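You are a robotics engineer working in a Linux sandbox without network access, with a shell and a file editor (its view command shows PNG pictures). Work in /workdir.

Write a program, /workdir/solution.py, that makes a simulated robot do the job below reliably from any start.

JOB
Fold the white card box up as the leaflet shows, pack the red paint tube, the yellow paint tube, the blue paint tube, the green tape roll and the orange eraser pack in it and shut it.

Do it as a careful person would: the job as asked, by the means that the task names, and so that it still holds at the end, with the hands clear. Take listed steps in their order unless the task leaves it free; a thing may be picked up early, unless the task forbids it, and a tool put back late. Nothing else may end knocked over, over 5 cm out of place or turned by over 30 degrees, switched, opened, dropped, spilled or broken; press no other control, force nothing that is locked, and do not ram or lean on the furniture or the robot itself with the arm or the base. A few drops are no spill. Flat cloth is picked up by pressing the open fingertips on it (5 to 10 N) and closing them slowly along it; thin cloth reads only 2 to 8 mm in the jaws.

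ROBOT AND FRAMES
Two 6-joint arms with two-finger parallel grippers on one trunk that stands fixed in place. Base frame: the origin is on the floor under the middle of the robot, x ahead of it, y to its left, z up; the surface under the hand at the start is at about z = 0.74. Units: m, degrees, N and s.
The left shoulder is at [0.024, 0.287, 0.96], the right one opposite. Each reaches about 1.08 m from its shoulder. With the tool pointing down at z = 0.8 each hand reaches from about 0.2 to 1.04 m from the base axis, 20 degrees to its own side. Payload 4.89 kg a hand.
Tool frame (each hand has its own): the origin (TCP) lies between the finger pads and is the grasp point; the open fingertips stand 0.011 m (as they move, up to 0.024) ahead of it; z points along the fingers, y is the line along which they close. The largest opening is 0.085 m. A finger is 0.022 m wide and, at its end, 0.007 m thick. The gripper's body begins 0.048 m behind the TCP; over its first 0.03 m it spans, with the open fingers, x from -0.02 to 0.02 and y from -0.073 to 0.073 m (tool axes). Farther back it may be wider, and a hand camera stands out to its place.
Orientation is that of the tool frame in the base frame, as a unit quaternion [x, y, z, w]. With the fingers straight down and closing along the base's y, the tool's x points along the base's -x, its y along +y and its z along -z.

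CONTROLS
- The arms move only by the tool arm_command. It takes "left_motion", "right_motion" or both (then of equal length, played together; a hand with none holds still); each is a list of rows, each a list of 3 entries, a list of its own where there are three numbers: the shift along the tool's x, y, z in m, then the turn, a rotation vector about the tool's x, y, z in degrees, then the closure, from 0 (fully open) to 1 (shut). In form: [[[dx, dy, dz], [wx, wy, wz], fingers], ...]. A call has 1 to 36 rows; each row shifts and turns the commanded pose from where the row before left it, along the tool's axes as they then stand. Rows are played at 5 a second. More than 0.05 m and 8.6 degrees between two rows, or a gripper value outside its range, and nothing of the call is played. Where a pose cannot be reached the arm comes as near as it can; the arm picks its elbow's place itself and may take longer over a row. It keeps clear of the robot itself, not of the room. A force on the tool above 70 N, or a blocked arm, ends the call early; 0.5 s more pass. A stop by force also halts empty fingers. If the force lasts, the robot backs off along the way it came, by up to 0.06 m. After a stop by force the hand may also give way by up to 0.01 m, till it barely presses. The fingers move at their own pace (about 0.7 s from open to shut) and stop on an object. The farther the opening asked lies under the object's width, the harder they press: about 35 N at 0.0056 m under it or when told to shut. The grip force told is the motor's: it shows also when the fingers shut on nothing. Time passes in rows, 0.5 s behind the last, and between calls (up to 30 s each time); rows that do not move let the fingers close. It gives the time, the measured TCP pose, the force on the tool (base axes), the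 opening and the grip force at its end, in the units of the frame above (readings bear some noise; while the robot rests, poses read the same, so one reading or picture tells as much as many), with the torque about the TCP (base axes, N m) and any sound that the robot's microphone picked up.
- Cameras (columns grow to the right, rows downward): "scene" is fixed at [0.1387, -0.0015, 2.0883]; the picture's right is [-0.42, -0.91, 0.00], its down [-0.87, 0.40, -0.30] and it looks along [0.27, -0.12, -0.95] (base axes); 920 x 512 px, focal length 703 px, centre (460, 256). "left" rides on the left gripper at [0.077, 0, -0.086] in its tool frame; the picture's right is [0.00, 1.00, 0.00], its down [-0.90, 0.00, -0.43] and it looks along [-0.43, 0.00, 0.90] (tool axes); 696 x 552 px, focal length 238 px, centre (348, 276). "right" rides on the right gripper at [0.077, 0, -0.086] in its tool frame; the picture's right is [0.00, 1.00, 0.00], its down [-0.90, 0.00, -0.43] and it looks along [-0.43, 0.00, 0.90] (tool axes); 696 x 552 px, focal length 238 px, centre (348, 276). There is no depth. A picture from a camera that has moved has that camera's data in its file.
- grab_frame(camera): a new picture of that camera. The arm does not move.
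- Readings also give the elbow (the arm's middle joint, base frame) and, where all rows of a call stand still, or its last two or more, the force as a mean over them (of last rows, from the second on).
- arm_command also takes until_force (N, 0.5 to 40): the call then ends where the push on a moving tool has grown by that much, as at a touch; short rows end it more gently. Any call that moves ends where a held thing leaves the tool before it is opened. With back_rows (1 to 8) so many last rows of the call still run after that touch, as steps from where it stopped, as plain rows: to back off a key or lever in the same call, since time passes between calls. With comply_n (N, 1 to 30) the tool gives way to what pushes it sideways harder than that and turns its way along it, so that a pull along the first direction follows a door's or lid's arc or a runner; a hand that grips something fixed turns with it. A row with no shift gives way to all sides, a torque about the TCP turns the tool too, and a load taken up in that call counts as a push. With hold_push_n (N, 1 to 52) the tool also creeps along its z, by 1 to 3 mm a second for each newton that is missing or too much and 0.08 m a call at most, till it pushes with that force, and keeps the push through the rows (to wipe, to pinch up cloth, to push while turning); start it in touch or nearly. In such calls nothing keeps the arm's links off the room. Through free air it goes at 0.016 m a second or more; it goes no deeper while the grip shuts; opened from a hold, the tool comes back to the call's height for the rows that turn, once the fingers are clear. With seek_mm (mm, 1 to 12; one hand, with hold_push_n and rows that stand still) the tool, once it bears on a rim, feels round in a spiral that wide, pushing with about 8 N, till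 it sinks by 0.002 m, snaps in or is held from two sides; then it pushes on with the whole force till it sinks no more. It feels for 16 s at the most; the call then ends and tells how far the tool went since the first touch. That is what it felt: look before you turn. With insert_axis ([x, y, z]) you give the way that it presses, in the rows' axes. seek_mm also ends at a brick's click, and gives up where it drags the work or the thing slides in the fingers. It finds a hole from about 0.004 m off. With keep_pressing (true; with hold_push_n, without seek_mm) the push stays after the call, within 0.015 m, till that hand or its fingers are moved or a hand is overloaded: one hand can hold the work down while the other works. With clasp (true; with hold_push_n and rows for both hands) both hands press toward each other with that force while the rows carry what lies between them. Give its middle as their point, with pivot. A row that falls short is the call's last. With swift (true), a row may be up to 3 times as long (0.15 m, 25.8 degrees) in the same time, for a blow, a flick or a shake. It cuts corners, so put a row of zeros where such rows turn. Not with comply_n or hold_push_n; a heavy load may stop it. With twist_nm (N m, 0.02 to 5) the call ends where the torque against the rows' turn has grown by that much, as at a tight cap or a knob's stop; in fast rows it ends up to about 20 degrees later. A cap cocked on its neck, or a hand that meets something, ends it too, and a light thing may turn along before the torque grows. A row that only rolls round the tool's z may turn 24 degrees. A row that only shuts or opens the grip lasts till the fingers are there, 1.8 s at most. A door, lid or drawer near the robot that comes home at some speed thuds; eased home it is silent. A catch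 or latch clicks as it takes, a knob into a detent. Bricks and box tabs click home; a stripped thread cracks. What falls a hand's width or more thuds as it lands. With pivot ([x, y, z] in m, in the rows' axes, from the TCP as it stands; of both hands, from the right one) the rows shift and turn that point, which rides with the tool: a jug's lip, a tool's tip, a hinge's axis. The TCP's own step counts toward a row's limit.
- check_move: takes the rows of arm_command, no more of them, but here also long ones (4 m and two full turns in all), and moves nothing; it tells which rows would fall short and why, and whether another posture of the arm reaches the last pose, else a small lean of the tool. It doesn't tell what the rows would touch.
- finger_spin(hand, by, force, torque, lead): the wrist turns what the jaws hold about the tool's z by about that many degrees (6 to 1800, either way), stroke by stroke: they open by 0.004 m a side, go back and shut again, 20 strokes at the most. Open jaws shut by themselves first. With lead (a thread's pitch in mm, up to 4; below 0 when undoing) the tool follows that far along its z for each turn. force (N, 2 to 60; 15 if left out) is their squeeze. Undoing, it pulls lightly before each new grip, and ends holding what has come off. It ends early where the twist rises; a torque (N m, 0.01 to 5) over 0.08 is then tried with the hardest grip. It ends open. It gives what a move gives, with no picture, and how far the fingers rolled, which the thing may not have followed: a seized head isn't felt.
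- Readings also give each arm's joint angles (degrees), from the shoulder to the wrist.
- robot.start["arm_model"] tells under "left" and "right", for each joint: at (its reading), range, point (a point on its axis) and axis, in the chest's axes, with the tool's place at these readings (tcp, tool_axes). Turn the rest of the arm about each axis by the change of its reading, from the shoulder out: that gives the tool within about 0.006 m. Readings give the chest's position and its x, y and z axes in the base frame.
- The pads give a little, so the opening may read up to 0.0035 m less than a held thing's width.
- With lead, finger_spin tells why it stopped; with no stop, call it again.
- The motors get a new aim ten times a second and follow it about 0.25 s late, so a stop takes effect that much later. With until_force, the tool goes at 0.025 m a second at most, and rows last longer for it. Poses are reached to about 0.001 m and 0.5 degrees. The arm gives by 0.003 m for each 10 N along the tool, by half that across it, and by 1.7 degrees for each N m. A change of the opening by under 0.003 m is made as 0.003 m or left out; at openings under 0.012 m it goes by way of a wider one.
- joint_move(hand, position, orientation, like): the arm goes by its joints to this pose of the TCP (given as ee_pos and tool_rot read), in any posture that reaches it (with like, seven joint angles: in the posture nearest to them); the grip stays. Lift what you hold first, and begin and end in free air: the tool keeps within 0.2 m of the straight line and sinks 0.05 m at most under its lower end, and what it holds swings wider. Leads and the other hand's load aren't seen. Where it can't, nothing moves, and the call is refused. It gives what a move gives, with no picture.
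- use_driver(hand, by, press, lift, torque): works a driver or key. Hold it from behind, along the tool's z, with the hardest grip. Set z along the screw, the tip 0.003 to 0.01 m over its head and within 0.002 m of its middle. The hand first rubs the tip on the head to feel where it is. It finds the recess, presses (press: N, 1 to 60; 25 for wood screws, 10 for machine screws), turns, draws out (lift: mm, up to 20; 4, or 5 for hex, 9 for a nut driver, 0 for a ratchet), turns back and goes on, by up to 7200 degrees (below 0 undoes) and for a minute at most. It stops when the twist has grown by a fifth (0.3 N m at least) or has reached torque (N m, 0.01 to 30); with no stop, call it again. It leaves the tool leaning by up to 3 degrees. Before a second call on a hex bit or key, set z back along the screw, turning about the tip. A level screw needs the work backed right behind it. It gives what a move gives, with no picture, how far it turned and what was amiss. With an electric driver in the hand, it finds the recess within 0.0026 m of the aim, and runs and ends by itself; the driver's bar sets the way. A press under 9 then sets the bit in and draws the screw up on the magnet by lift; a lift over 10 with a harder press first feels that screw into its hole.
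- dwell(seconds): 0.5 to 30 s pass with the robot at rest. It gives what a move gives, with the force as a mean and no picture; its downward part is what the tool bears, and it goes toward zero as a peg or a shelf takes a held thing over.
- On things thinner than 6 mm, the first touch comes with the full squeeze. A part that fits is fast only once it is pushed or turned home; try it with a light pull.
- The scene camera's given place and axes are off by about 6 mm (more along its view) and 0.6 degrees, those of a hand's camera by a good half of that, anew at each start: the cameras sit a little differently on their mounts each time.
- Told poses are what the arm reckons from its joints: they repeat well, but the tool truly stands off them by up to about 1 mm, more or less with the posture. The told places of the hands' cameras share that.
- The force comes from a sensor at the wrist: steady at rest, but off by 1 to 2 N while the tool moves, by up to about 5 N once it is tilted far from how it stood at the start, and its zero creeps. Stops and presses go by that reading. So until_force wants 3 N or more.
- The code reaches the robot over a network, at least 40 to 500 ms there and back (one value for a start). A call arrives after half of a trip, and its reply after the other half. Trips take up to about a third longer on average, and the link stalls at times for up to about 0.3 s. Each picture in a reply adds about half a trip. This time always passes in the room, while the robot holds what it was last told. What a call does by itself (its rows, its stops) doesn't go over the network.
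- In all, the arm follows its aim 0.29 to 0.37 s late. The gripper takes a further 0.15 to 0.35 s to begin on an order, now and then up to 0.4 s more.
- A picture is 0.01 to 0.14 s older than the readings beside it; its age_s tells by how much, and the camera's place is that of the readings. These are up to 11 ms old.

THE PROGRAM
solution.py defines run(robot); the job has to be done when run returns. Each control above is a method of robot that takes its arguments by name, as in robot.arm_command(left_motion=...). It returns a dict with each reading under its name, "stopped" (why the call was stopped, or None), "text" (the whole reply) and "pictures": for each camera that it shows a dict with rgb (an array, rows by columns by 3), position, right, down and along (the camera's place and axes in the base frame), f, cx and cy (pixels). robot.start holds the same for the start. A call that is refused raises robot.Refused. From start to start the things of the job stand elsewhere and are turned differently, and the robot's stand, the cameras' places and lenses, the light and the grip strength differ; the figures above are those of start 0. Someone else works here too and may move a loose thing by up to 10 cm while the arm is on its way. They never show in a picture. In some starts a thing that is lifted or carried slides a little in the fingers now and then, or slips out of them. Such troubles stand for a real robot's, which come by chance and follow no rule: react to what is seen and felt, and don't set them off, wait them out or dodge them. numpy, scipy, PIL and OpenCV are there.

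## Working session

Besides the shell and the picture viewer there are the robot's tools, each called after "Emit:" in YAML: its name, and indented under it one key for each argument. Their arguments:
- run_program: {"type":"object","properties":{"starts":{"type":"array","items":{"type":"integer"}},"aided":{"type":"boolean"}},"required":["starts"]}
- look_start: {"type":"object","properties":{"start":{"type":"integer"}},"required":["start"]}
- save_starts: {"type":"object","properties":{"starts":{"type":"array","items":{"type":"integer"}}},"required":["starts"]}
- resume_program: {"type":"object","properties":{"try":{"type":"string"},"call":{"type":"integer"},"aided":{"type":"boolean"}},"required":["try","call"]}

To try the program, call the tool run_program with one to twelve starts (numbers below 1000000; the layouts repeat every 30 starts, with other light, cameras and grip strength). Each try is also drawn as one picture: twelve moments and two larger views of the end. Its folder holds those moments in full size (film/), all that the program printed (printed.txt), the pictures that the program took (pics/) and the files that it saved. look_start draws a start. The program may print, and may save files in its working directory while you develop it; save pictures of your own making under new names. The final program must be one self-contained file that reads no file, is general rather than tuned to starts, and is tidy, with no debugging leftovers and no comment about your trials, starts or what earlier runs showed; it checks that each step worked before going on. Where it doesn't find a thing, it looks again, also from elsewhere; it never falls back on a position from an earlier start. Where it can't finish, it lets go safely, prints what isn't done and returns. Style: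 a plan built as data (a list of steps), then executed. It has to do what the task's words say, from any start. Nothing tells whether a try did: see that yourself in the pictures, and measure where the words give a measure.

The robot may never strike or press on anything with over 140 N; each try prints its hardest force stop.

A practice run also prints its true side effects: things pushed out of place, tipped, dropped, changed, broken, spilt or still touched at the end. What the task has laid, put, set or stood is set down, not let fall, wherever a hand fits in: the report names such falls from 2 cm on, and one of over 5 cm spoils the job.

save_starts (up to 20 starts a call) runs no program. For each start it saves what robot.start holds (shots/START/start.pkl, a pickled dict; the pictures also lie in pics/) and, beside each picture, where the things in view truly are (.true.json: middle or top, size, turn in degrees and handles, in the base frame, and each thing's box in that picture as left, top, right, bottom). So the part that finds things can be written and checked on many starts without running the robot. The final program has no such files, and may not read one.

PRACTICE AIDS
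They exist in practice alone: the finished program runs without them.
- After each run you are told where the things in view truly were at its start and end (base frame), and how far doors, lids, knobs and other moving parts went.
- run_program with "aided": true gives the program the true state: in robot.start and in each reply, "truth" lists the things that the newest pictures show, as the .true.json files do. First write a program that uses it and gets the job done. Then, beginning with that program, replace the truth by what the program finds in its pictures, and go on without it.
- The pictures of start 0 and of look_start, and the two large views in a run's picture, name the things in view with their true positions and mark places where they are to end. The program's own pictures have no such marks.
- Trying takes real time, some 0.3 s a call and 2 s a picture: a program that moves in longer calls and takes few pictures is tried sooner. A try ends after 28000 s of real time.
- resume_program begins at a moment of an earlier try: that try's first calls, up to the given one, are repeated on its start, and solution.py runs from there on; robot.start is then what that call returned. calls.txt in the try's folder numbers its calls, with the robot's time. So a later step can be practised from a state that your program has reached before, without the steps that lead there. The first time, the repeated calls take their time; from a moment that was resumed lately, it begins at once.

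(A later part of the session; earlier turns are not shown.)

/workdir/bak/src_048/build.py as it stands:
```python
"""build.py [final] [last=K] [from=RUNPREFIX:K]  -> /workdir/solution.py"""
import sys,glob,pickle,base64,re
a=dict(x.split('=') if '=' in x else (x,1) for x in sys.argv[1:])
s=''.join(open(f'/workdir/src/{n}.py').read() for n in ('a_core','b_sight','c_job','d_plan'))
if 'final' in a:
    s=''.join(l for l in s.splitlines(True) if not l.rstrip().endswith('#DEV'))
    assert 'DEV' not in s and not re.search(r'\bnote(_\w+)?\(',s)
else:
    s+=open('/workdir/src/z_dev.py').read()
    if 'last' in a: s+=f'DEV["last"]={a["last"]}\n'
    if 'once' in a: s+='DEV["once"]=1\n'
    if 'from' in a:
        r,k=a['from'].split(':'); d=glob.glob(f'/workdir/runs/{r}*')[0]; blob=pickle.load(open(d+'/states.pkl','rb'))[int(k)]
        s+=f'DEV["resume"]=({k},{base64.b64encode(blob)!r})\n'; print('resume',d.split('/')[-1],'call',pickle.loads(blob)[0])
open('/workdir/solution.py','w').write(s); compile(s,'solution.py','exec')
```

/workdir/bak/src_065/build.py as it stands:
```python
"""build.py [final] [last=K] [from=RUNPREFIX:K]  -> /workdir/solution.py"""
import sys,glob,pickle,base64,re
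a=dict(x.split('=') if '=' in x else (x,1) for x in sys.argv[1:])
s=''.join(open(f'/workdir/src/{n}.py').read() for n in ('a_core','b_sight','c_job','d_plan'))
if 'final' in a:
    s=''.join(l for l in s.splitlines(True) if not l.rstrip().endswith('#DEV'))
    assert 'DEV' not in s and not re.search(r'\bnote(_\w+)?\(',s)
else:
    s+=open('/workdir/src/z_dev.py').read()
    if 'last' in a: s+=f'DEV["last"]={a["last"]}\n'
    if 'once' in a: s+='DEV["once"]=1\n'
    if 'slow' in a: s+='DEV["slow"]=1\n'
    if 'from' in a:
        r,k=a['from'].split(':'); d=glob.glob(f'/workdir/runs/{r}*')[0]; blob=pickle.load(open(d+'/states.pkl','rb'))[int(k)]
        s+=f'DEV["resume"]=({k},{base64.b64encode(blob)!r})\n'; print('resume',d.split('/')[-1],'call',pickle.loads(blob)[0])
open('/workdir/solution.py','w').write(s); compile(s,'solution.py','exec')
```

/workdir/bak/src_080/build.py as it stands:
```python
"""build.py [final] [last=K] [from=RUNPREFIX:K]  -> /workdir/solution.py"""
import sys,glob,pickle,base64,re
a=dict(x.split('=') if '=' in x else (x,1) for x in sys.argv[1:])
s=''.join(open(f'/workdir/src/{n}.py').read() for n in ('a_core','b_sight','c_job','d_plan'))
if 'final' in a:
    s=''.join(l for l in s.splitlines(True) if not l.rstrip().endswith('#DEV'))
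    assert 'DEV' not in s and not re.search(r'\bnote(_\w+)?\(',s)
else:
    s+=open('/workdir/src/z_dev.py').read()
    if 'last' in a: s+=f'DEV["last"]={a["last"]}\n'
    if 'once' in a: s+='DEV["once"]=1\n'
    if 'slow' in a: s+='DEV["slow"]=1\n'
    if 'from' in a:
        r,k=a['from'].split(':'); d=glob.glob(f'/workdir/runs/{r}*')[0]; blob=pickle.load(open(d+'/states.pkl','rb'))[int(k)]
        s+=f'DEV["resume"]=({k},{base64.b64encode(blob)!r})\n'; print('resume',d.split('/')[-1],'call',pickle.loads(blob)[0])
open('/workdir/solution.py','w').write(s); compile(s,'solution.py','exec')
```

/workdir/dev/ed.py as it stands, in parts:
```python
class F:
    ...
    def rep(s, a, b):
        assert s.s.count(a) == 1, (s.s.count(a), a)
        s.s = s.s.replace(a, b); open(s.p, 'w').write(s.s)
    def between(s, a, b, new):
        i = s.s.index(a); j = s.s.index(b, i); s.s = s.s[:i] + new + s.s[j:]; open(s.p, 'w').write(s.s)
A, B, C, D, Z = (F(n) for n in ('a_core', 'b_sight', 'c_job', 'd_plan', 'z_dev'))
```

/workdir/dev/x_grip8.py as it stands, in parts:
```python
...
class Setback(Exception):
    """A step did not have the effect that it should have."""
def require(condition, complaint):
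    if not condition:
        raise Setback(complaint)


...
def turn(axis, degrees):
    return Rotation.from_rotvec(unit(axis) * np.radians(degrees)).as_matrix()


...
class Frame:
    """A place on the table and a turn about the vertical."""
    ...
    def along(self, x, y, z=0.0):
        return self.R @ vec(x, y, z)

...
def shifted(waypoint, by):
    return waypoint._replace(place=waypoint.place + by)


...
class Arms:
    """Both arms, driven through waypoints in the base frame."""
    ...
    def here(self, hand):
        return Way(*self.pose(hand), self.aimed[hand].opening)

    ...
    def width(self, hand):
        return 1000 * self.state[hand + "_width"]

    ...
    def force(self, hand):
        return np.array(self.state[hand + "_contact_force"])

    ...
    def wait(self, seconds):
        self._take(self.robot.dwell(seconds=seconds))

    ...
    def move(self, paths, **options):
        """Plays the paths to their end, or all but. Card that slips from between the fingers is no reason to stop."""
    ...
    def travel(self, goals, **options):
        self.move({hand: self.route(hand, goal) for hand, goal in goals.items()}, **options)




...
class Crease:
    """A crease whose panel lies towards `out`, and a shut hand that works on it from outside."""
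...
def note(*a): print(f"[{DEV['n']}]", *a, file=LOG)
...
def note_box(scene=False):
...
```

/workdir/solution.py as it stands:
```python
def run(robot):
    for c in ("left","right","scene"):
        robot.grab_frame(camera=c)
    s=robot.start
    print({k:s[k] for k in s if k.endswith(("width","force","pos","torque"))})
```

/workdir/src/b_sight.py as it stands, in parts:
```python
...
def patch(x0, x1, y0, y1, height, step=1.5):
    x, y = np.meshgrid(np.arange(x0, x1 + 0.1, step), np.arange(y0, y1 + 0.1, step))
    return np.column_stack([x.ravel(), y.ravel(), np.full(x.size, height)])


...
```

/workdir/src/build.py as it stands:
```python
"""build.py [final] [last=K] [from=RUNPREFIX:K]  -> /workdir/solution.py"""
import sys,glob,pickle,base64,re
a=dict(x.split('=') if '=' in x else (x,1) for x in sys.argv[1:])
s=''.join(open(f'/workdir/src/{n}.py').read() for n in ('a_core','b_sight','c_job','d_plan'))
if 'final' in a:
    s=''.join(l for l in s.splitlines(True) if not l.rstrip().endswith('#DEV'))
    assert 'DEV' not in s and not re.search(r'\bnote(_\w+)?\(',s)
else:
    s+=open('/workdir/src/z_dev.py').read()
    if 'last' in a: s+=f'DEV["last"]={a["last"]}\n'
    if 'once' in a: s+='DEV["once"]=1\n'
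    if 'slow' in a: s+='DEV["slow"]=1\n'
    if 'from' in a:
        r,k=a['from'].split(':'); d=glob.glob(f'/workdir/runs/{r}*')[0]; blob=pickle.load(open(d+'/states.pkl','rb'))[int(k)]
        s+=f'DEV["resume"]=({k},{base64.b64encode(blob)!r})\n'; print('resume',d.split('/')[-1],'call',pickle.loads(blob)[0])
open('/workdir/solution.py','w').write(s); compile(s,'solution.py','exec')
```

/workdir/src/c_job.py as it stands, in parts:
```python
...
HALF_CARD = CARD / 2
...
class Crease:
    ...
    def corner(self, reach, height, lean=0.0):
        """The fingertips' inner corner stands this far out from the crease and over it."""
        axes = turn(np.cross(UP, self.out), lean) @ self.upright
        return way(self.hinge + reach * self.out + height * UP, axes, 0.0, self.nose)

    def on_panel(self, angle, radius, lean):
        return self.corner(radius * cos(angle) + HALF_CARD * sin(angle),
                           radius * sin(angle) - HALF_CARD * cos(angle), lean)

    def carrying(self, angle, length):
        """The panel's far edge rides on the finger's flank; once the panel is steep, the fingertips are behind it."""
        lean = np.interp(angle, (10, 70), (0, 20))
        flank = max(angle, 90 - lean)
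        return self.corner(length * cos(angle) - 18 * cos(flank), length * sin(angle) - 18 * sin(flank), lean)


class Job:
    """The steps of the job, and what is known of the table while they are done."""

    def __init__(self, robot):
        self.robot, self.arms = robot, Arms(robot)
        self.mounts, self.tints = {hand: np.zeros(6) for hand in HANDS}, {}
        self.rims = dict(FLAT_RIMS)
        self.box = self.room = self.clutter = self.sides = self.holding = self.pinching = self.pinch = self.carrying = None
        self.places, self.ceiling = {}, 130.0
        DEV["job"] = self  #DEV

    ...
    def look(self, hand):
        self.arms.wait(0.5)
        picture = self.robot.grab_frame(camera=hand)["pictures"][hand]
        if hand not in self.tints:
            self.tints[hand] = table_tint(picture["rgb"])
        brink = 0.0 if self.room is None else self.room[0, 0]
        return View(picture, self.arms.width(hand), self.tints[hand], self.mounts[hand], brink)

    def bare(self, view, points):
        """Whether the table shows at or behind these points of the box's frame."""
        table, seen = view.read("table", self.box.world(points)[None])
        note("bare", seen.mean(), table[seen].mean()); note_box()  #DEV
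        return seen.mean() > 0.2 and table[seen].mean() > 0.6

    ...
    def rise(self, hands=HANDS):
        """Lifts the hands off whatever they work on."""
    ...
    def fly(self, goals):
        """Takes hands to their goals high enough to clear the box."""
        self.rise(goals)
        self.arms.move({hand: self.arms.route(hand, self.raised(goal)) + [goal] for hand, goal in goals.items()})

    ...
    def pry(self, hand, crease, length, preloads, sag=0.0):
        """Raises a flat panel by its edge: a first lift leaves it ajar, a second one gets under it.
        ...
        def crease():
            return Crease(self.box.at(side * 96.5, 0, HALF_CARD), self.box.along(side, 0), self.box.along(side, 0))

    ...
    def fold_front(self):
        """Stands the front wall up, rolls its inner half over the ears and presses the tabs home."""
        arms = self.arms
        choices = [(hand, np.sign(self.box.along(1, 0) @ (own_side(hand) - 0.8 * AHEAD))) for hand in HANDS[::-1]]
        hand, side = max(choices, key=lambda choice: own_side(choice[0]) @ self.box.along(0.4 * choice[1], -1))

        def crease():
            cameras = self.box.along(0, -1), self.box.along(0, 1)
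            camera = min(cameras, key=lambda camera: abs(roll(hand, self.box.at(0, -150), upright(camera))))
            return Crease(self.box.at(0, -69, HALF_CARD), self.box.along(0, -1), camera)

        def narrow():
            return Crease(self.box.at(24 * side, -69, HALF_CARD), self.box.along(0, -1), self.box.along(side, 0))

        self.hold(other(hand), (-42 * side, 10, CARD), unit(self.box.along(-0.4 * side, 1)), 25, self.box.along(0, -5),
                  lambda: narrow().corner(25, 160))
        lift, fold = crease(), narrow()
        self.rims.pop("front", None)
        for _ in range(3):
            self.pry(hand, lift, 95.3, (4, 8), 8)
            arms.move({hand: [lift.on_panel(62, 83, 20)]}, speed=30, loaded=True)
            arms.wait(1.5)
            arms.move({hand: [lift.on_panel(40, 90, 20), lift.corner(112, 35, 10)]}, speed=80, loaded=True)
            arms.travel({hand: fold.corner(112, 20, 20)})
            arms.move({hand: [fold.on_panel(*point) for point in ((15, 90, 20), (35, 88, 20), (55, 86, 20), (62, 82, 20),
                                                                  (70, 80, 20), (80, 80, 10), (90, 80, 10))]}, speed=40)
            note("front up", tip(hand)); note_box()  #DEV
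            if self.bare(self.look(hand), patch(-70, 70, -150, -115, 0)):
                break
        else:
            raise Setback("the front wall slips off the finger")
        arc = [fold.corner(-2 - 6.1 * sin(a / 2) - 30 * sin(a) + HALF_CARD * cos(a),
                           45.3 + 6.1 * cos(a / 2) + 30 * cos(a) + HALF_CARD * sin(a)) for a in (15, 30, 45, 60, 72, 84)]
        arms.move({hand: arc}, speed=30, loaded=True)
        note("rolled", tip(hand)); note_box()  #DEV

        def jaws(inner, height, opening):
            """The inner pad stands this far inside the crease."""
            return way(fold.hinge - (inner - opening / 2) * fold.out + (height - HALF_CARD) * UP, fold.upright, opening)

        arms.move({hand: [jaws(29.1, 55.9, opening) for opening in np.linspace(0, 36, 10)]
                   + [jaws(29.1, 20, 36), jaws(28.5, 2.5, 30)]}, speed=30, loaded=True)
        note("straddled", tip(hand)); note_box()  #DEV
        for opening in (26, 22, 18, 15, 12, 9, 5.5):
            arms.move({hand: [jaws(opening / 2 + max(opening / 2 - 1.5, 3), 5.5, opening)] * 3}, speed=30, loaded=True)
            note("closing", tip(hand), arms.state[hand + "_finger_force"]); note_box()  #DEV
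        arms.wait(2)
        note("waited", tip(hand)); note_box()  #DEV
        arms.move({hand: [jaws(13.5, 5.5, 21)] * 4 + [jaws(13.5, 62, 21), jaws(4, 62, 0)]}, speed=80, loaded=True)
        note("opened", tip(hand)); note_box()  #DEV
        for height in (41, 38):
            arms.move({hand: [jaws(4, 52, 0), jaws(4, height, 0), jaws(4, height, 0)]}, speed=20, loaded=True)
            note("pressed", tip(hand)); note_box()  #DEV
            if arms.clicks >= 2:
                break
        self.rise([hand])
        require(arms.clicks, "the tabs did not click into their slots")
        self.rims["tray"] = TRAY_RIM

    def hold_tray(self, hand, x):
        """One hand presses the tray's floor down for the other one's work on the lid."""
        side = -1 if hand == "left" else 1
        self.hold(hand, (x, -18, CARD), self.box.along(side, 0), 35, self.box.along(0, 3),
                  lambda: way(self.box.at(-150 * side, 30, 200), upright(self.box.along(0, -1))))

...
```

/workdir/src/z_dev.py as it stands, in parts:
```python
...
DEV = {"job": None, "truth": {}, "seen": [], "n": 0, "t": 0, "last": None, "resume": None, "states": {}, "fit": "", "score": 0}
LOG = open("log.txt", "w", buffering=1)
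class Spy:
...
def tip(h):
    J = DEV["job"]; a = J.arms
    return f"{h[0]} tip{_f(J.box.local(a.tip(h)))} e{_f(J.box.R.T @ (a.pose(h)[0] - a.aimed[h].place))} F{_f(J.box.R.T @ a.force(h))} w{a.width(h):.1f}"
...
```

View /workdir/pics/m.png

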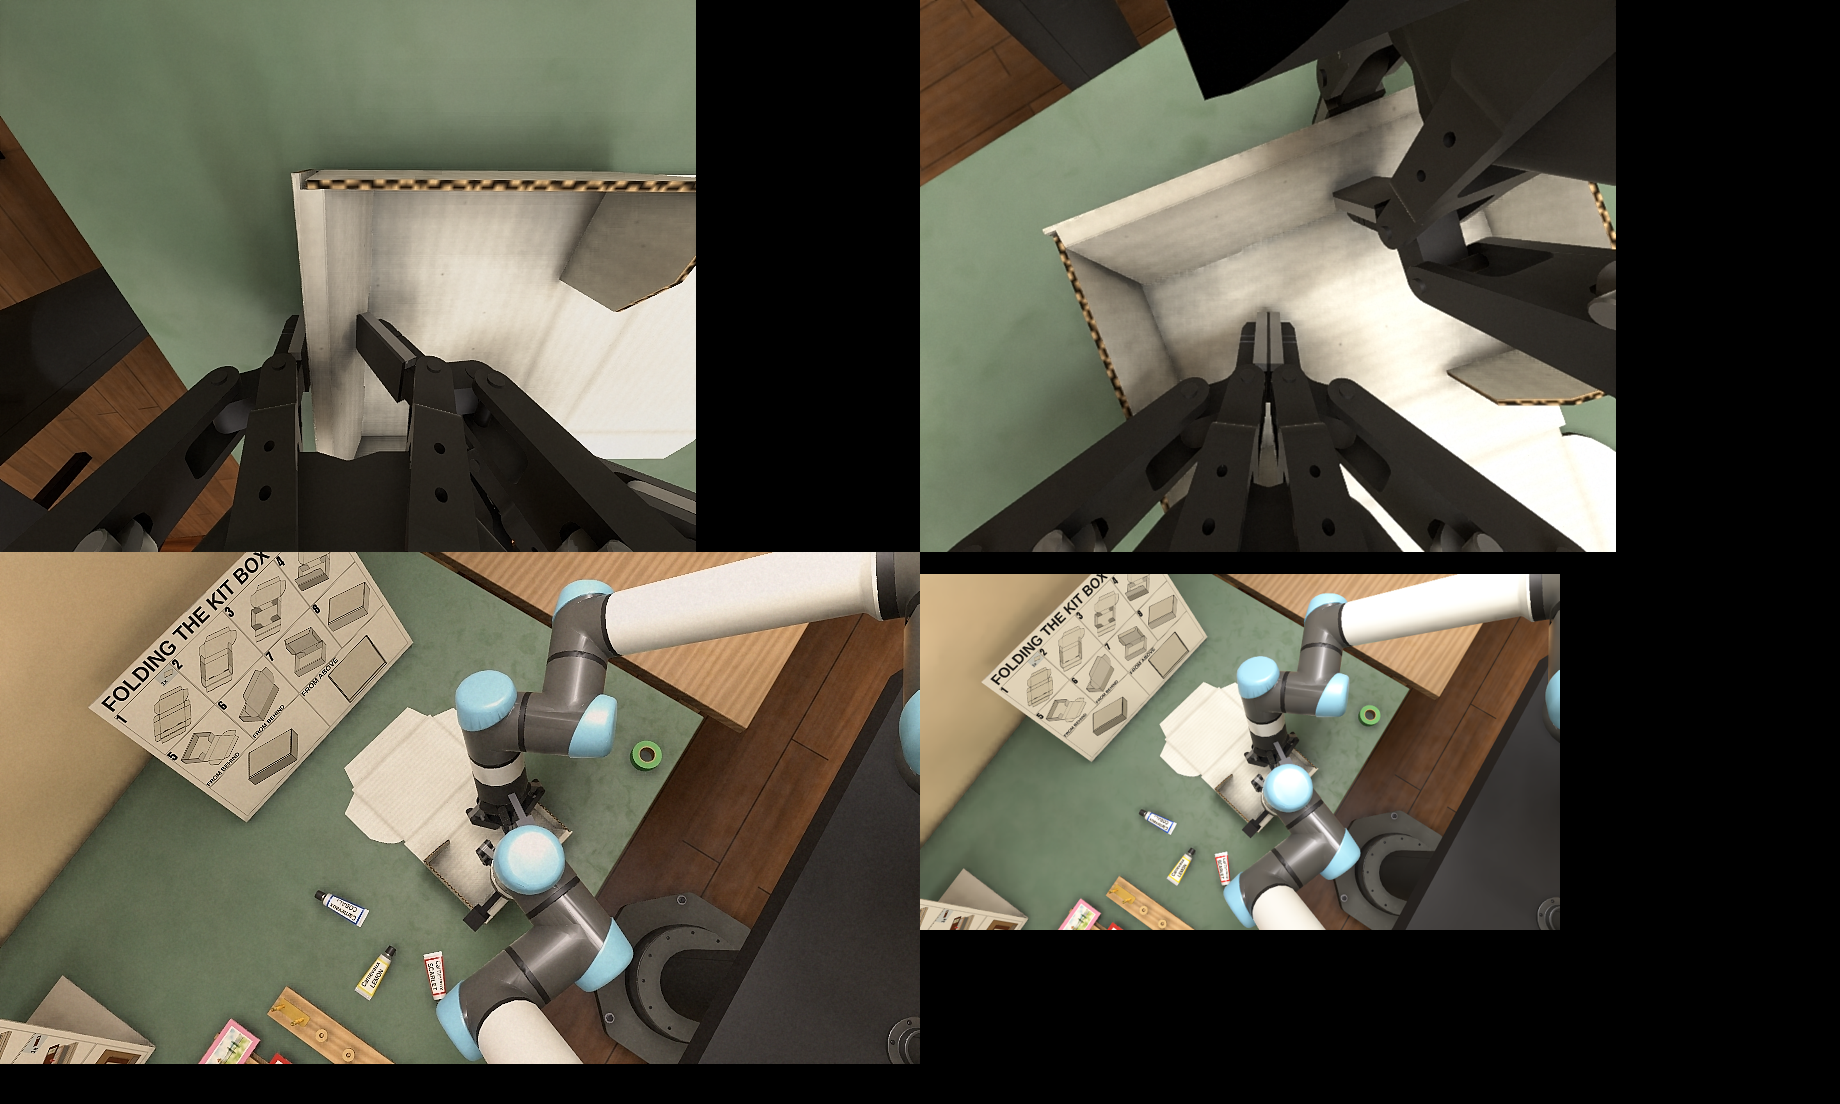

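```bash
cd /workdir/dev; cat ed.py; python3 - <<'E'
from ed import *
C.rep('''        return self.corner(length * cos(angle) - 18 * cos(flank), length * sin(angle) - 18 * sin(flank), lean)
''','''        return self.corner(length * cos(angle) - 18 * cos(flank), length * sin(angle) - 18 * sin(flank), lean)

    def jaws(self, inner, height, opening):
        """Jaws across the crease, with the inner pad this far inside it and the tips this high over the table."""
        return way(self.hinge - (inner - opening / 2) * self.out + (height - HALF_CARD) * UP, self.upright, opening)
''')
C.between('''        lift, fold = crease(), narrow()
        self.rims.pop("front", None)''','''    def hold_tray(self, hand, x):''','''        lift, fold = crease(), narrow()
        self.rims.pop("front", None)
        if self.rolled:
            self.fly({hand: fold.jaws(-2, 100, 50)})
            self.arms.move({hand: [fold.jaws(*jaws) for jaws in ((-2, 68, 50), (11, 51, 48), (20, 39, 42))]}, speed=30)
            note("caught", tip(hand)); note_box()  #DEV
        else:
            self.stand_front(hand, lift, fold)
            self.roll_front(hand, fold)
        self.lock_front(hand, fold)

    def stand_front(self, hand, lift, fold):
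        """Pries the front wall up with the fingertips' broad side and pushes it upright with their narrow one."""
        arms = self.arms
        for _ in range(3):
            self.pry(hand, lift, 95.3, (4, 8), 8)
            arms.move({hand: [lift.on_panel(62, 83, 20)]}, speed=30, loaded=True)
            arms.wait(1.5)
            arms.move({hand: [lift.on_panel(40, 90, 20), lift.corner(112, 35, 10)]}, speed=80, loaded=True)
            arms.travel({hand: fold.corner(112, 20, 20)})
            arms.move({hand: [fold.on_panel(*point) for point in ((15, 90, 20), (35, 88, 20), (55, 86, 20), (62, 82, 20),
                                                                  (70, 80, 20), (80, 80, 10), (90, 80, 10))]}, speed=40)
            note("front up", tip(hand)); note_box()  #DEV
            if self.bare(self.look(hand), patch(-70, 70, -150, -115, 0)):
                return
        raise Setback("the front wall slips off the finger")

    def roll_front(self, hand, fold):
        """Bends the front wall's upper half inwards, and with one finger still on it opens the jaws over the wall."""
        arc = [fold.corner(-2 - 6.1 * sin(a / 2) - 30 * sin(a) + HALF_CARD * cos(a),
                           45.3 + 6.1 * cos(a / 2) + 30 * cos(a) + HALF_CARD * sin(a)) for a in (15, 30, 45, 60, 72, 84)]
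        self.arms.move({hand: arc + [fold.jaws(29.1, 55.9, opening) for opening in np.linspace(0, 36, 10)]},
                       speed=30, loaded=True)
        note("rolled", tip(hand)); note_box()  #DEV

    def lock_front(self, hand, fold):
        """Goes down astride the front wall, pinches its halves together and presses on its top until the tabs click.

        A fingertip that sticks on the inner half on the way down is freed by going up again."""
        arms = self.arms
        for _ in range(3):
            arms.move({hand: [fold.jaws(29.1, 20, 36), fold.jaws(28.5, 2.5, 30)]}, speed=30, loaded=True)
            note("straddled", tip(hand)); note_box()  #DEV
            self.rolled = True
            if arms.force(hand)[2] < 12 and arms.width(hand) < 35:
                break
            arms.move({hand: [fold.jaws(29.1, 20, 36), fold.jaws(29.1, 38, 36)]}, speed=60, loaded=True)
        for opening in (26, 22, 18, 15, 12, 9, 5.5):
            arms.move({hand: [fold.jaws(opening / 2 + max(opening / 2 - 1.5, 3), 5.5, opening)] * 3}, speed=30, loaded=True)
            note("closing", tip(hand), arms.state[hand + "_finger_force"]); note_box()  #DEV
        arms.wait(2)
        note("waited", tip(hand)); note_box()  #DEV
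        arms.move({hand: [fold.jaws(13.5, 5.5, 21)] * 4 + [fold.jaws(13.5, 62, 21), fold.jaws(4, 62, 0)]},
                  speed=80, loaded=True)
        note("opened", tip(hand)); note_box()  #DEV
        for height in (41, 38):
            arms.move({hand: [fold.jaws(4, 52, 0)] + [fold.jaws(4, height, 0)] * 2}, speed=20, loaded=True)
            note("pressed", tip(hand)); note_box()  #DEV
            if arms.clicks >= 2:
                break
        self.rise([hand])
        require(arms.clicks, "the tabs did not click into their slots")
        self.rims["tray"] = TRAY_RIM

    def hold_tray(self, hand, x):''')
C.rep('''        self.places, self.ceiling = {}, 130.0
''','''        self.places, self.ceiling, self.rolled = {}, 130.0, False
''')
C.rep('''presses the tabs home."""
        arms = self.arms
        choices''','''presses the tabs home.

        A wall that has been rolled in before and has sprung back is caught with open jaws."""
        choices''')
E
cd ..; grep -n "def hold_tray" src/c_job.py; sed -n '/def fold_front/,/def stand_front/p' src/c_job.py; python3 src/build.py from=080_start58:11 last=12
```

```text
class F:
    def __init__(s, n): s.p = f'/workdir/src/{n}.py'; s.s = open(s.p).read()
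    def rep(s, a, b):
        assert s.s.count(a) == 1, (s.s.count(a), a)
        s.s = s.s.replace(a, b); open(s.p, 'w').write(s.s)
    def between(s, a, b, new):
        i = s.s.index(a); j = s.s.index(b, i); s.s = s.s[:i] + new + s.s[j:]; open(s.p, 'w').write(s.s)
A, B, C, D, Z = (F(n) for n in ('a_core', 'b_sight', 'c_job', 'd_plan', 'z_dev'))
553:    def hold_tray(self, hand, x):    def hold_tray(self, hand, x):
    def fold_front(self):
        """Stands the front wall up, rolls its inner half over the ears and presses the tabs home.

        A wall that has been rolled in before and has sprung back is caught with open jaws."""
        choices = [(hand, np.sign(self.box.along(1, 0) @ (own_side(hand) - 0.8 * AHEAD))) for hand in HANDS[::-1]]
        hand, side = max(choices, key=lambda choice: own_side(choice[0]) @ self.box.along(0.4 * choice[1], -1))

        def crease():
            cameras = self.box.along(0, -1), self.box.along(0, 1)
            camera = min(cameras, key=lambda camera: abs(roll(hand, self.box.at(0, -150), upright(camera))))
            return Crease(self.box.at(0, -69, HALF_CARD), self.box.along(0, -1), camera)

        def narrow():
            return Crease(self.box.at(24 * side, -69, HALF_CARD), self.box.along(0, -1), self.box.along(side, 0))

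        self.hold(other(hand), (-42 * side, 10, CARD), unit(self.box.along(-0.4 * side, 1)), 25, self.box.along(0, -5),
                  lambda: narrow().corner(25, 160))
        lift, fold = crease(), narrow()
        self.rims.pop("front", None)
        if self.rolled:
            self.fly({hand: fold.jaws(-2, 100, 50)})
            self.arms.move({hand: [fold.jaws(*jaws) for jaws in ((-2, 68, 50), (11, 51, 48), (20, 39, 42))]}, speed=30)
            note("caught", tip(hand)); note_box()  #DEV
        else:
            self.stand_front(hand, lift, fold)
            self.roll_front(hand, fold)
        self.lock_front(hand, fold)

    def stand_front(self, hand, lift, fold):
resume 080_start58 call 148Traceback (most recent call last):
  File "/workdir/src/build.py", line 16, in <module>
    open('/workdir/solution.py','w').write(s); compile(s,'solution.py','exec')
                                               ~~~~~~~^^^^^^^^^^^^^^^^^^^^^^^^
  File "solution.py", line 1164
    def hold_tray(self, hand, x):    def hold_tray(self, hand, x):
                                     ^^^
SyntaxError: invalid syntax
```

```bash
cd /workdir; sed -i 's/    def hold_tray(self, hand, x):    def hold_tray(self, hand, x):/    def hold_tray(self, hand, x):/' src/c_job.py; python3 src/build.py from=080_start58:11 last=12
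```

```text
resume 080_start58 call 148
```

Emit:
resume_program:
  try: "080_start58"
  call: 148
  aided: true

```text
start 58: the program ran to its end; ended at 373 s after 35 calls; force stops 0; side effects: kit box is still touched; picture: runs/082_start58/film.png
truly, at the start (base frame, m): white card box middle [0.556, 0.077, 0.741], turned -100.0 degrees; red paint tube middle [0.534, 0.302, 0.75], turned 134.0 degrees; white card box inside top [0.558, 0.077, 0.743], turned -100.0 degrees; yellow paint tube middle [0.629, 0.266, 0.75], turned 90.0 degrees; blue paint tube middle [0.727, 0.292, 0.75], turned 6.0 degrees; green tape roll middle [0.445, -0.19, 0.749], turned -90.0 degrees; orange eraser pack middle [0.628, -0.155, 0.749], turned -67.0 degrees; leather washer middle [0.635, 0.462, 0.758], turned 90.0 degrees; leather washer middle [0.585, 0.462, 0.758], turned 90.0 degrees; white card box left side middle [0.577, 0.194, 0.741], turned to 0.0 degrees (shut 90.0, open 0.0); brass post bar middle [0.692, 0.462, 0.778], turned -90.0 degrees; brass thumb nut middle [0.535, 0.462, 0.754], turned 90.0 degrees; fittings board middle [0.595, 0.462, 0.749], turned -90.0 degrees; white card box left back ear middle [0.667, 0.178, 0.741], turned to 0.0 degrees (shut 90.0, open 0.0); white card box left front ear middle [0.485, 0.211, 0.741], turned to -0.0 degrees (shut 90.0, open 0.0); brass thumb nut middle [0.485, 0.462, 0.754], turned 90.0 degrees
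truly, at the end (base frame, m): white card box middle [0.567, 0.079, 0.741], turned -100.0 degrees; red paint tube middle [0.534, 0.302, 0.75], turned 134.0 degrees; white card box inside top [0.569, 0.079, 0.743], turned -100.0 degrees; yellow paint tube middle [0.62, 0.341, 0.75], turned -90.0 degrees; blue paint tube middle [0.727, 0.292, 0.75], turned 6.0 degrees; green tape roll middle [0.445, -0.19, 0.749], turned -90.0 degrees; white card box right side middle [0.55, -0.015, 0.764], turned to 91.2 degrees (shut 90.0, open 0.0); white card box right back ear middle [0.619, -0.002, 0.763], turned to 90.8 degrees (shut 90.0, open 0.0); white card box inner wall middle [0.506, 0.09, 0.765], turned to 96.0 degrees (shut 90.0, open 0.0); white card box wall top middle [0.502, 0.091, 0.787], turned to 83.0 degrees (shut 90.0, open 0.0); white card box front wall middle [0.499, 0.092, 0.764], turned to 89.4 degrees (shut 90.0, open 0.0); white card box back wall middle [0.657, 0.063, 0.741], turned to 0.0 degrees (shut 90.0, open 0.0); white card box left front ear middle [0.514, 0.158, 0.764], turned to 89.6 degrees (shut 90.0, open 0.0); white card box left back ear middle [0.643, 0.138, 0.764], turned to 93.7 degrees (shut 90.0, open 0.0); white card box left side middle [0.584, 0.174, 0.764], turned to 90.8 degrees (shut 90.0, open 0.0); white card box lid middle [0.743, 0.048, 0.742], turned to -0.0 degrees (shut 90.0, open 0.0)
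truly, parts that move: white card box left side turns from 90 (shut) to 0 (open) degrees: 0 at the start, 0 to 150.4 on the way, 90.8 at the end; white card box left back ear turns from 90 (shut) to 0 (open) degrees: 0 at the start, -43.9 to 160.1 on the way, 93.7 at the end; white card box left front ear turns from 90 (shut) to 0 (open) degrees: -0 at the start, -43.9 to 153.2 on the way, 89.6 at the end; white card box right back ear turns from 90 (shut) to 0 (open) degrees: 0 at the start, -50.5 to 155.8 on the way, 90.8 at the end; white card box right side turns from 90 (shut) to 0 (open) degrees: 0 at the start, 0 to 152.2 on the way, 91.2 at the end; white card box front wall turns from 90 (shut) to 0 (open) degrees: -0 at the start, -0 to 91.9 on the way, 89.4 at the end; white card box back wall turns from 90 (shut) to 0 (open) degrees: -0 at the start, -0 to -0 on the way, 0 at the end; white card box wall top turns from 90 (shut) to 0 (open) degrees: -0 at the start, -0 to 97.6 on the way, 83 at the end
```

```bash
cd /workdir; cat > dev/fl.sh <<'E'
#!/bin/bash
# front-wall log
awk '/^== 11/,/^== 12/' /workdir/runs/$1*/log.txt | awk "/${2:-rolled|caught}/,/${3:-ZZZ}/" | awk '/^  /{printf " |%s",$0;next}{printf "\n%s",$0}' | tr -s ' ' | sed -E 's/ (lfe|rfe|ls|rs|rbe|lbe)=[0-9]+//g' | cut -c1-150; echo
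E
chmod +x dev/fl.sh; dev/fl.sh 082; python3 src/build.py from=080_start58:11 last=12 once; cat >> solution.py <<'E'
_resume = resume
def resume(J):
    k = _resume(J); J.arms = Arms(J.robot); J.holding = None; J.rolled = True; J.rims.pop("front"); return k
E
sed -n 184,188p runs/080_start58/calls.txt
```

```text
[171] rolled l tip(-23.6 -56.6 57.7) e(0.4 1.1 1.8) F(0.3 0.1 5.9) w36.3 | true (0.6 0.5 -0.9) fw=92 iw=12 wt=60
[172] straddled l tip(-23.8 -55.1 3.0) e(0.1 0.4 0.4) F(0.5 2.4 1.9) w30.7 | true (0.6 0.5 -0.9) fw=90 iw=53 wt=98
[173] closing l tip(-23.9 -56.9 3.6) e(0.0 0.6 -2.1) F(1.8 3.8 0.3) w28.5 4.0 | true (0.6 0.5 -0.9) fw=88 iw=57 wt=97
[174] closing l tip(-23.7 -58.6 3.4) e(0.3 0.8 -2.3) F(2.1 5.4 0.2) w25.9 7.2 | true (0.8 -0.5 0.1) fw=89 iw=61 wt=97
[175] closing l tip(-23.5 -60.9 3.6) e(0.5 0.5 -2.1) F(1.5 4.3 -0.3) w22.9 10.4 | true (1.0 -1.5 0.1) fw=88 iw=74 wt=88
[176] closing l tip(-23.6 -62.2 3.7) e(0.4 0.6 -1.9) F(2.9 3.9 0.1) w20.4 9.1 | true (1.0 -1.5 0.1) fw=88 iw=84 wt=81
[177] closing l tip(-23.5 -63.8 3.7) e(0.5 0.6 -1.9) F(2.6 4.1 -0.2) w17.0 9.2 | true (1.0 -1.5 0.1) fw=89 iw=95 wt=75
[178] closing l tip(-23.6 -65.7 3.9) e(0.4 0.3 -1.6) F(0.1 4.2 0.0) w13.7 8.8 | true (1.0 -1.5 0.1) fw=89 iw=104 wt=70
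[179] closing l tip(-23.5 -67.7 3.9) e(0.5 -1.5 -1.6) F(2.5 -2.9 -0.9) w9.2 6.9 | true (1.0 -1.5 0.1) fw=90 iw=109 wt=71
[180] waited l tip(-23.6 -67.6 3.9) e(0.4 -1.4 -1.6) F(2.5 -2.7 -0.7) w9.2 | true (1.0 -1.5 0.1) fw=90 iw=109 wt=71
[181] opened l tip(-23.8 -65.1 61.3) e(0.1 -0.1 -0.7) F(0.9 -0.0 -0.7) w0.0 | true (1.0 -1.5 0.1) fw=90 iw=103 wt=76
[182] !! heard: click, click
[182] pressed l tip(-24.1 -64.3 47.6) e(-0.2 0.7 6.6) F(-1.3 -1.8 18.0) w0.0 | true (1.0 -1.5 0.1) fw=90 iw=96 wt=83

resume 080_start58 call 148
184 373.4 s arm_command
185 374.4 s arm_command
186 375.8 s arm_command
187 377.2 s arm_command
188 378.3 s dwell
```

Emit:
resume_program:
  try: "080_start58"
  call: 185
  aided: true

```text
start 58: the program ran to its end; ended at 421 s after 29 calls; force stops 0; side effects: none; picture: runs/083_start58/film.png
truly, at the start (base frame, m): white card box middle [0.556, 0.077, 0.741], turned -100.0 degrees; red paint tube middle [0.534, 0.302, 0.75], turned 134.0 degrees; white card box inside top [0.558, 0.077, 0.743], turned -100.0 degrees; yellow paint tube middle [0.629, 0.266, 0.75], turned 90.0 degrees; blue paint tube middle [0.727, 0.292, 0.75], turned 6.0 degrees; green tape roll middle [0.445, -0.19, 0.749], turned -90.0 degrees; orange eraser pack middle [0.628, -0.155, 0.749], turned -67.0 degrees; leather washer middle [0.635, 0.462, 0.758], turned 90.0 degrees; leather washer middle [0.585, 0.462, 0.758], turned 90.0 degrees; white card box left side middle [0.577, 0.194, 0.741], turned to 0.0 degrees (shut 90.0, open 0.0); brass post bar middle [0.692, 0.462, 0.778], turned -90.0 degrees; brass thumb nut middle [0.535, 0.462, 0.754], turned 90.0 degrees; fittings board middle [0.595, 0.462, 0.749], turned -90.0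 degrees; white card box left back ear middle [0.667, 0.178, 0.741], turned to 0.0 degrees (shut 90.0, open 0.0); white card box left front ear middle [0.485, 0.211, 0.741], turned to -0.0 degrees (shut 90.0, open 0.0); brass thumb nut middle [0.485, 0.462, 0.754], turned 90.0 degrees
truly, at the end (base frame, m): white card box middle [0.57, 0.076, 0.742], turned -102.0 degrees; red paint tube middle [0.534, 0.302, 0.75], turned 134.0 degrees; white card box inside top [0.572, 0.076, 0.743], turned -102.0 degrees; yellow paint tube middle [0.62, 0.341, 0.75], turned -90.0 degrees; blue paint tube middle [0.727, 0.292, 0.75], turned 6.0 degrees; green tape roll middle [0.445, -0.19, 0.749], turned -90.0 degrees; white card box inner wall middle [0.473, 0.097, 0.777], turned to 23.7 degrees (shut 90.0, open 0.0); white card box left front ear middle [0.521, 0.158, 0.766], turned to 89.4 degrees (shut 90.0, open 0.0); white card box right side middle [0.55, -0.019, 0.764], turned to 87.4 degrees (shut 90.0, open 0.0); white card box wall top middle [0.461, 0.1, 0.755], turned to 85.7 degrees (shut 90.0, open 0.0); white card box right back ear middle [0.619, -0.008, 0.765], turned to 90.7 degrees (shut 90.0, open 0.0); white card box front wall middle [0.481, 0.095, 0.747], turned to 13.5 degrees (shut 90.0, open 0.0); white card box right front ear middle [0.491, 0.023, 0.765], turned to 88.8 degrees (shut 90.0, open 0.0); white card box left side middle [0.591, 0.172, 0.764], turned to 86.5 degrees (shut 90.0, open 0.0); white card box back wall middle [0.66, 0.057, 0.742], turned to 0.0 degrees (shut 90.0, open 0.0); white card box left back ear middle [0.648, 0.133, 0.765], turned to 93.5 degrees (shut 90.0, open 0.0)
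truly, parts that move: white card box left side turns from 90 (shut) to 0 (open) degrees: 0 at the start, 0 to 91.7 on the way, 86.5 at the end; white card box left back ear turns from 90 (shut) to 0 (open) degrees: 0 at the start, 0 to 93.7 on the way, 93.5 at the end; white card box left front ear turns from 90 (shut) to 0 (open) degrees: -0 at the start, -0 to 107.2 on the way, 89.4 at the end; white card box inner wall turns from 90 (shut) to 0 (open) degrees: 56 at the start, 23.7 to 63.7 on the way, 23.7 at the end; white card box wall top turns from 90 (shut) to 0 (open) degrees: 98.8 at the start, 57.1 to 146.4 on the way, 85.7 at the end; white card box front wall turns from 90 (shut) to 0 (open) degrees: 90.6 at the start, -0 to 90.6 on the way, 13.5 at the end; white card box right side turns from 90 (shut) to 0 (open) degrees: 91.7 at the start, 87.4 to 91.7 on the way, 87.4 at the end; white card box right back ear turns from 90 (shut) to 0 (open) degrees: 90.8 at the start, 90.7 to 90.8 on the way, 90.7 at the end
fold and lock the front wall: the tabs did not click into their slots
Not done: fold and lock the front wall; clear the way for the lid; square the tray up; stand the back wall and the lid up; fold the lid's left wing; fold the lid's right wing; fold the lid's flap; pack the red paint tube; pack the yellow paint tube; pack the blue paint tube; pack the green tape roll; pack the orange eraser pack; check that all five things are in the box; shut the lid; take the hands away
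```

```bash
cd /workdir; dev/fl.sh 083 "sight" | head -12
```

```text
[152] sight 9.2 n69/74 eig3 bare0.00 bloat-0.21 rms0.25 | true (0.8 -0.4 0.3) fw=51 iw=36 wt=57
[155] sight 0.2 n71/74 eig3 bare0.00 bloat0.11 rms0.30 | true (0.7 -0.2 0.3) fw=51 iw=36 wt=57
[158] hold right r tip(37.7 1.4 7.2) e(-1.6 4.5 11.7) F(-0.7 3.3 24.4) w0.0
[160] sight 0.5 n64/74 eig3 bare0.00 bloat-0.17 rms0.23 | true (1.0 -0.5 0.3) fw=51 iw=36 wt=57
[162] caught l tip(-23.1 -68.6 44.7) e(0.9 1.3 5.2) F(0.9 -1.3 13.1) w45.5 | true (1.0 -0.5 0.3) fw=58 iw=47 wt=72
[163] straddled l tip(-23.4 -56.6 5.6) e(0.5 -0.8 2.9) F(0.3 -6.5 10.8) w31.8 | true (3.6 8.0 -2.7) iw=35 wt=146
[164] closing l tip(-23.5 -57.2 6.1) e(0.4 0.4 0.6) F(0.5 -1.5 4.0) w25.9 0.3 | true (3.6 8.0 -2.7) iw=35 wt=146
[165] closing l tip(-23.3 -59.1 6.1) e(0.7 0.5 0.6) F(0.3 -1.3 3.9) w22.6 0.8 | true (3.6 8.0 -2.7) iw=36 wt=145
[166] closing l tip(-23.1 -61.1 6.1) e(0.8 0.6 0.6) F(0.3 -0.4 3.4) w17.8 0.3 | true (3.6 8.0 -2.7) iw=36 wt=145
[167] closing l tip(-23.4 -62.4 5.8) e(0.5 0.7 0.4) F(0.7 -0.8 3.6) w14.8 0.7 | true (2.6 7.9 -2.7) iw=36 wt=145
[168] closing l tip(-23.5 -64.1 6.0) e(0.4 0.5 0.5) F(0.3 -0.2 2.7) w11.8 0.2 | true (2.6 7.9 -2.7) iw=36 wt=145
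```

```bash
cd /workdir/dev; python3 - <<'E'
from ed import *
C.rep('''    def jaws(self, inner, height, opening):
        """Jaws across the crease, with the inner pad this far inside it and the tips this high over the table."""
        return way(self.hinge - (inner - opening / 2) * self.out + (height - HALF_CARD) * UP, self.upright, opening)
''','''    def jaws(self, inner, height, opening, lean=0.0):
        """Jaws across the crease, with the inner fingertip this far inside it and this high over the table."""
        tilt = turn(np.cross(UP, self.out), lean)
        return way(self.hinge - inner * self.out + (height - HALF_CARD) * UP + tilt @ self.out * opening / 2,
                   tilt @ self.upright, opening)
''')
C.rep('''            self.fly({hand: fold.jaws(-2, 100, 50)})
            self.arms.move({hand: [fold.jaws(*jaws) for jaws in ((-2, 68, 50), (11, 51, 48), (20, 39, 42))]}, speed=30)
''','''            self.fly({hand: fold.jaws(-20, 100, 46, 35)})
            self.arms.move({hand: [fold.jaws(*jaws) for jaws in ((-3, 58, 46, 35), (36, 63, 46, 35), (34, 48, 38, 18),
                                                                 (33, 34, 36, 0))]}, speed=30)
''')
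E
cd ..; python3 src/build.py from=080_start58:11 last=12 once; cat >> solution.py <<'E'
_resume = resume
def resume(J):
    k = _resume(J); J.arms = Arms(J.robot); J.holding = None; J.rolled = True; J.rims.pop("front"); return k
E
```

```text
resume 080_start58 call 148
```

Emit:
resume_program:
  try: "080_start58"
  call: 185
  aided: true

```text
start 58: the program ran to its end; ended at 420 s after 26 calls; force stops 0; side effects: kit box is still touched; picture: runs/084_start58/film.png
truly, at the start (base frame, m): white card box middle [0.556, 0.077, 0.741], turned -100.0 degrees; red paint tube middle [0.534, 0.302, 0.75], turned 134.0 degrees; white card box inside top [0.558, 0.077, 0.743], turned -100.0 degrees; yellow paint tube middle [0.629, 0.266, 0.75], turned 90.0 degrees; blue paint tube middle [0.727, 0.292, 0.75], turned 6.0 degrees; green tape roll middle [0.445, -0.19, 0.749], turned -90.0 degrees; orange eraser pack middle [0.628, -0.155, 0.749], turned -67.0 degrees; leather washer middle [0.635, 0.462, 0.758], turned 90.0 degrees; leather washer middle [0.585, 0.462, 0.758], turned 90.0 degrees; white card box left side middle [0.577, 0.194, 0.741], turned to 0.0 degrees (shut 90.0, open 0.0); brass post bar middle [0.692, 0.462, 0.778], turned -90.0 degrees; brass thumb nut middle [0.535, 0.462, 0.754], turned 90.0 degrees; fittings board middle [0.595, 0.462, 0.749], turned -90.0 degrees; white card box left back ear middle [0.667, 0.178, 0.741], turned to 0.0 degrees (shut 90.0, open 0.0); white card box left front ear middle [0.485, 0.211, 0.741], turned to -0.0 degrees (shut 90.0, open 0.0); brass thumb nut middle [0.485, 0.462, 0.754], turned 90.0 degrees
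truly, at the end (base frame, m): white card box middle [0.565, 0.08, 0.741], turned -99.0 degrees; red paint tube middle [0.534, 0.302, 0.75], turned 134.0 degrees; white card box inside top [0.566, 0.08, 0.743], turned -99.0 degrees; yellow paint tube middle [0.62, 0.341, 0.75], turned -90.0 degrees; blue paint tube middle [0.727, 0.292, 0.75], turned 6.0 degrees; green tape roll middle [0.445, -0.19, 0.749], turned -90.0 degrees; white card box right side middle [0.549, -0.015, 0.764], turned to 89.8 degrees (shut 90.0, open 0.0); white card box right back ear middle [0.618, -0.001, 0.764], turned to 90.8 degrees (shut 90.0, open 0.0); white card box inner wall middle [0.503, 0.09, 0.765], turned to 94.8 degrees (shut 90.0, open 0.0); white card box wall top middle [0.5, 0.091, 0.787], turned to 84.2 degrees (shut 90.0, open 0.0); white card box front wall middle [0.496, 0.091, 0.764], turned to 89.4 degrees (shut 90.0, open 0.0); white card box back wall middle [0.655, 0.065, 0.741], turned to 0.0 degrees (shut 90.0, open 0.0); white card box left front ear middle [0.511, 0.158, 0.764], turned to 89.6 degrees (shut 90.0, open 0.0); white card box left back ear middle [0.64, 0.14, 0.764], turned to 93.6 degrees (shut 90.0, open 0.0); white card box left side middle [0.581, 0.175, 0.764], turned to 89.7 degrees (shut 90.0, open 0.0); white card box lid middle [0.741, 0.051, 0.742], turned to -0.0 degrees (shut 90.0, open 0.0)
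truly, parts that move: white card box left side turns from 90 (shut) to 0 (open) degrees: 0 at the start, 0 to 89.8 on the way, 89.7 at the end; white card box left back ear turns from 90 (shut) to 0 (open) degrees: 0 at the start, 0 to 93.6 on the way, 93.6 at the end; white card box left front ear turns from 90 (shut) to 0 (open) degrees: -0 at the start, -0 to 90 on the way, 89.6 at the end; white card box right side turns from 90 (shut) to 0 (open) degrees: 89.7 at the start, 89.6 to 89.8 on the way, 89.8 at the end; white card box right back ear turns from 90 (shut) to 0 (open) degrees: 90.8 at the start, 90.8 to 90.8 on the way, 90.8 at the end; white card box inner wall turns from 90 (shut) to 0 (open) degrees: 35.8 at the start, 35.8 to 107.9 on the way, 94.8 at the end; white card box right front ear turns from 90 (shut) to 0 (open) degrees: 88.8 at the start, 88.8 to 90 on the way, 89.6 at the end; white card box back wall turns from 90 (shut) to 0 (open) degrees: 0 at the start, 0 to 0 on the way, 0 at the end
```

```bash
cd /workdir; dev/fl.sh 084 "caught" | head -16
```

```text
[162] caught l tip(-24.5 -53.8 33.9) e(-0.5 0.2 -0.1) F(1.7 -1.6 3.4) w35.9 | true (1.3 -0.4 0.3) fw=88 iw=43 wt=77
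[163] straddled l tip(-24.4 -55.3 2.7) e(-0.3 0.1 0.1) F(2.5 -2.1 3.6) w31.4 | true (1.3 -0.4 0.3) fw=89 iw=54 wt=95
[164] closing l tip(-24.0 -57.7 3.0) e(-0.0 -0.4 -2.7) F(3.4 -1.4 0.3) w27.8 3.7 | true (0.3 -0.5 0.3) fw=88 iw=61 wt=95
[165] closing l tip(-24.2 -58.7 3.3) e(-0.2 0.6 -2.4) F(4.2 1.3 1.1) w25.2 5.3 | true (0.3 -0.5 0.3) fw=89 iw=64 wt=95
[166] closing l tip(-24.3 -60.1 3.2) e(-0.3 1.3 -2.6) F(4.6 2.6 0.3) w23.7 10.7 | true (0.3 -0.5 0.3) fw=89 iw=72 wt=90
[167] closing l tip(-24.6 -61.0 3.3) e(-0.6 1.7 -2.4) F(4.4 1.7 0.6) w21.1 11.9 | true (0.3 -0.5 0.3) fw=88 iw=80 wt=84
[168] closing l tip(-24.4 -62.8 3.4) e(-0.4 1.5 -2.2) F(3.8 2.3 1.1) w18.1 12.2 | true (0.3 -0.5 0.3) fw=89 iw=92 wt=77
[169] closing l tip(-24.4 -64.8 3.3) e(-0.4 1.1 -2.2) F(1.5 3.1 0.6) w14.4 11.2 | true (0.3 -0.5 0.3) fw=89 iw=103 wt=71
[170] closing l tip(-24.2 -66.9 3.5) e(-0.3 -0.8 -2.0) F(0.6 -4.1 0.3) w9.2 10.8 | true (0.3 -0.5 0.3) fw=90 iw=108 wt=72
[171] waited l tip(-24.3 -66.8 3.5) e(-0.3 -0.7 -2.0) F(1.2 -4.1 0.3) w9.2 | true (0.3 -0.5 0.3) fw=90 iw=108 wt=72
[172] opened l tip(-24.2 -64.4 61.1) e(-0.3 0.6 -0.9) F(0.9 -0.1 0.1) w0.0 | true (0.3 -0.5 0.3) fw=90 iw=101 wt=78
[173] !! heard: click, click
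[173] pressed l tip(-24.4 -63.3 47.6) e(-0.4 1.6 6.6) F(-0.5 -1.8 17.4) w0.0 | true (0.3 -0.5 0.3) fw=90 iw=95 wt=84
```

```bash
cd /workdir; python3 src/build.py from=080_start58:11 last=12 once; cat >> solution.py <<'E'
def run(robot):
    robot = Spy(robot); J = Job(robot); resume(J); J.arms = Arms(robot)
    J.box = Frame(vec(568.6, 79.6, TABLE), -100.2)
    fold = Crease(J.box.at(-24, -69, HALF_CARD), J.box.along(0, -1), J.box.along(-1, 0))
    print("== 11", file=LOG); note("rolled", tip("left")); note_box()
    J.arms.aimed["left"] = shifted(J.arms.here("left"), J.box.along(0, -2.1, -8.1))._replace(opening=30)
    J.arms.move({"left": [fold.jaws(29.1, 20, 36), fold.jaws(29.1, 38, 36)]}, speed=60, loaded=True)
    note("up", tip("left")); note_box()
    J.lock_front("left", fold)
E
```

```text
resume 080_start58 call 148
```

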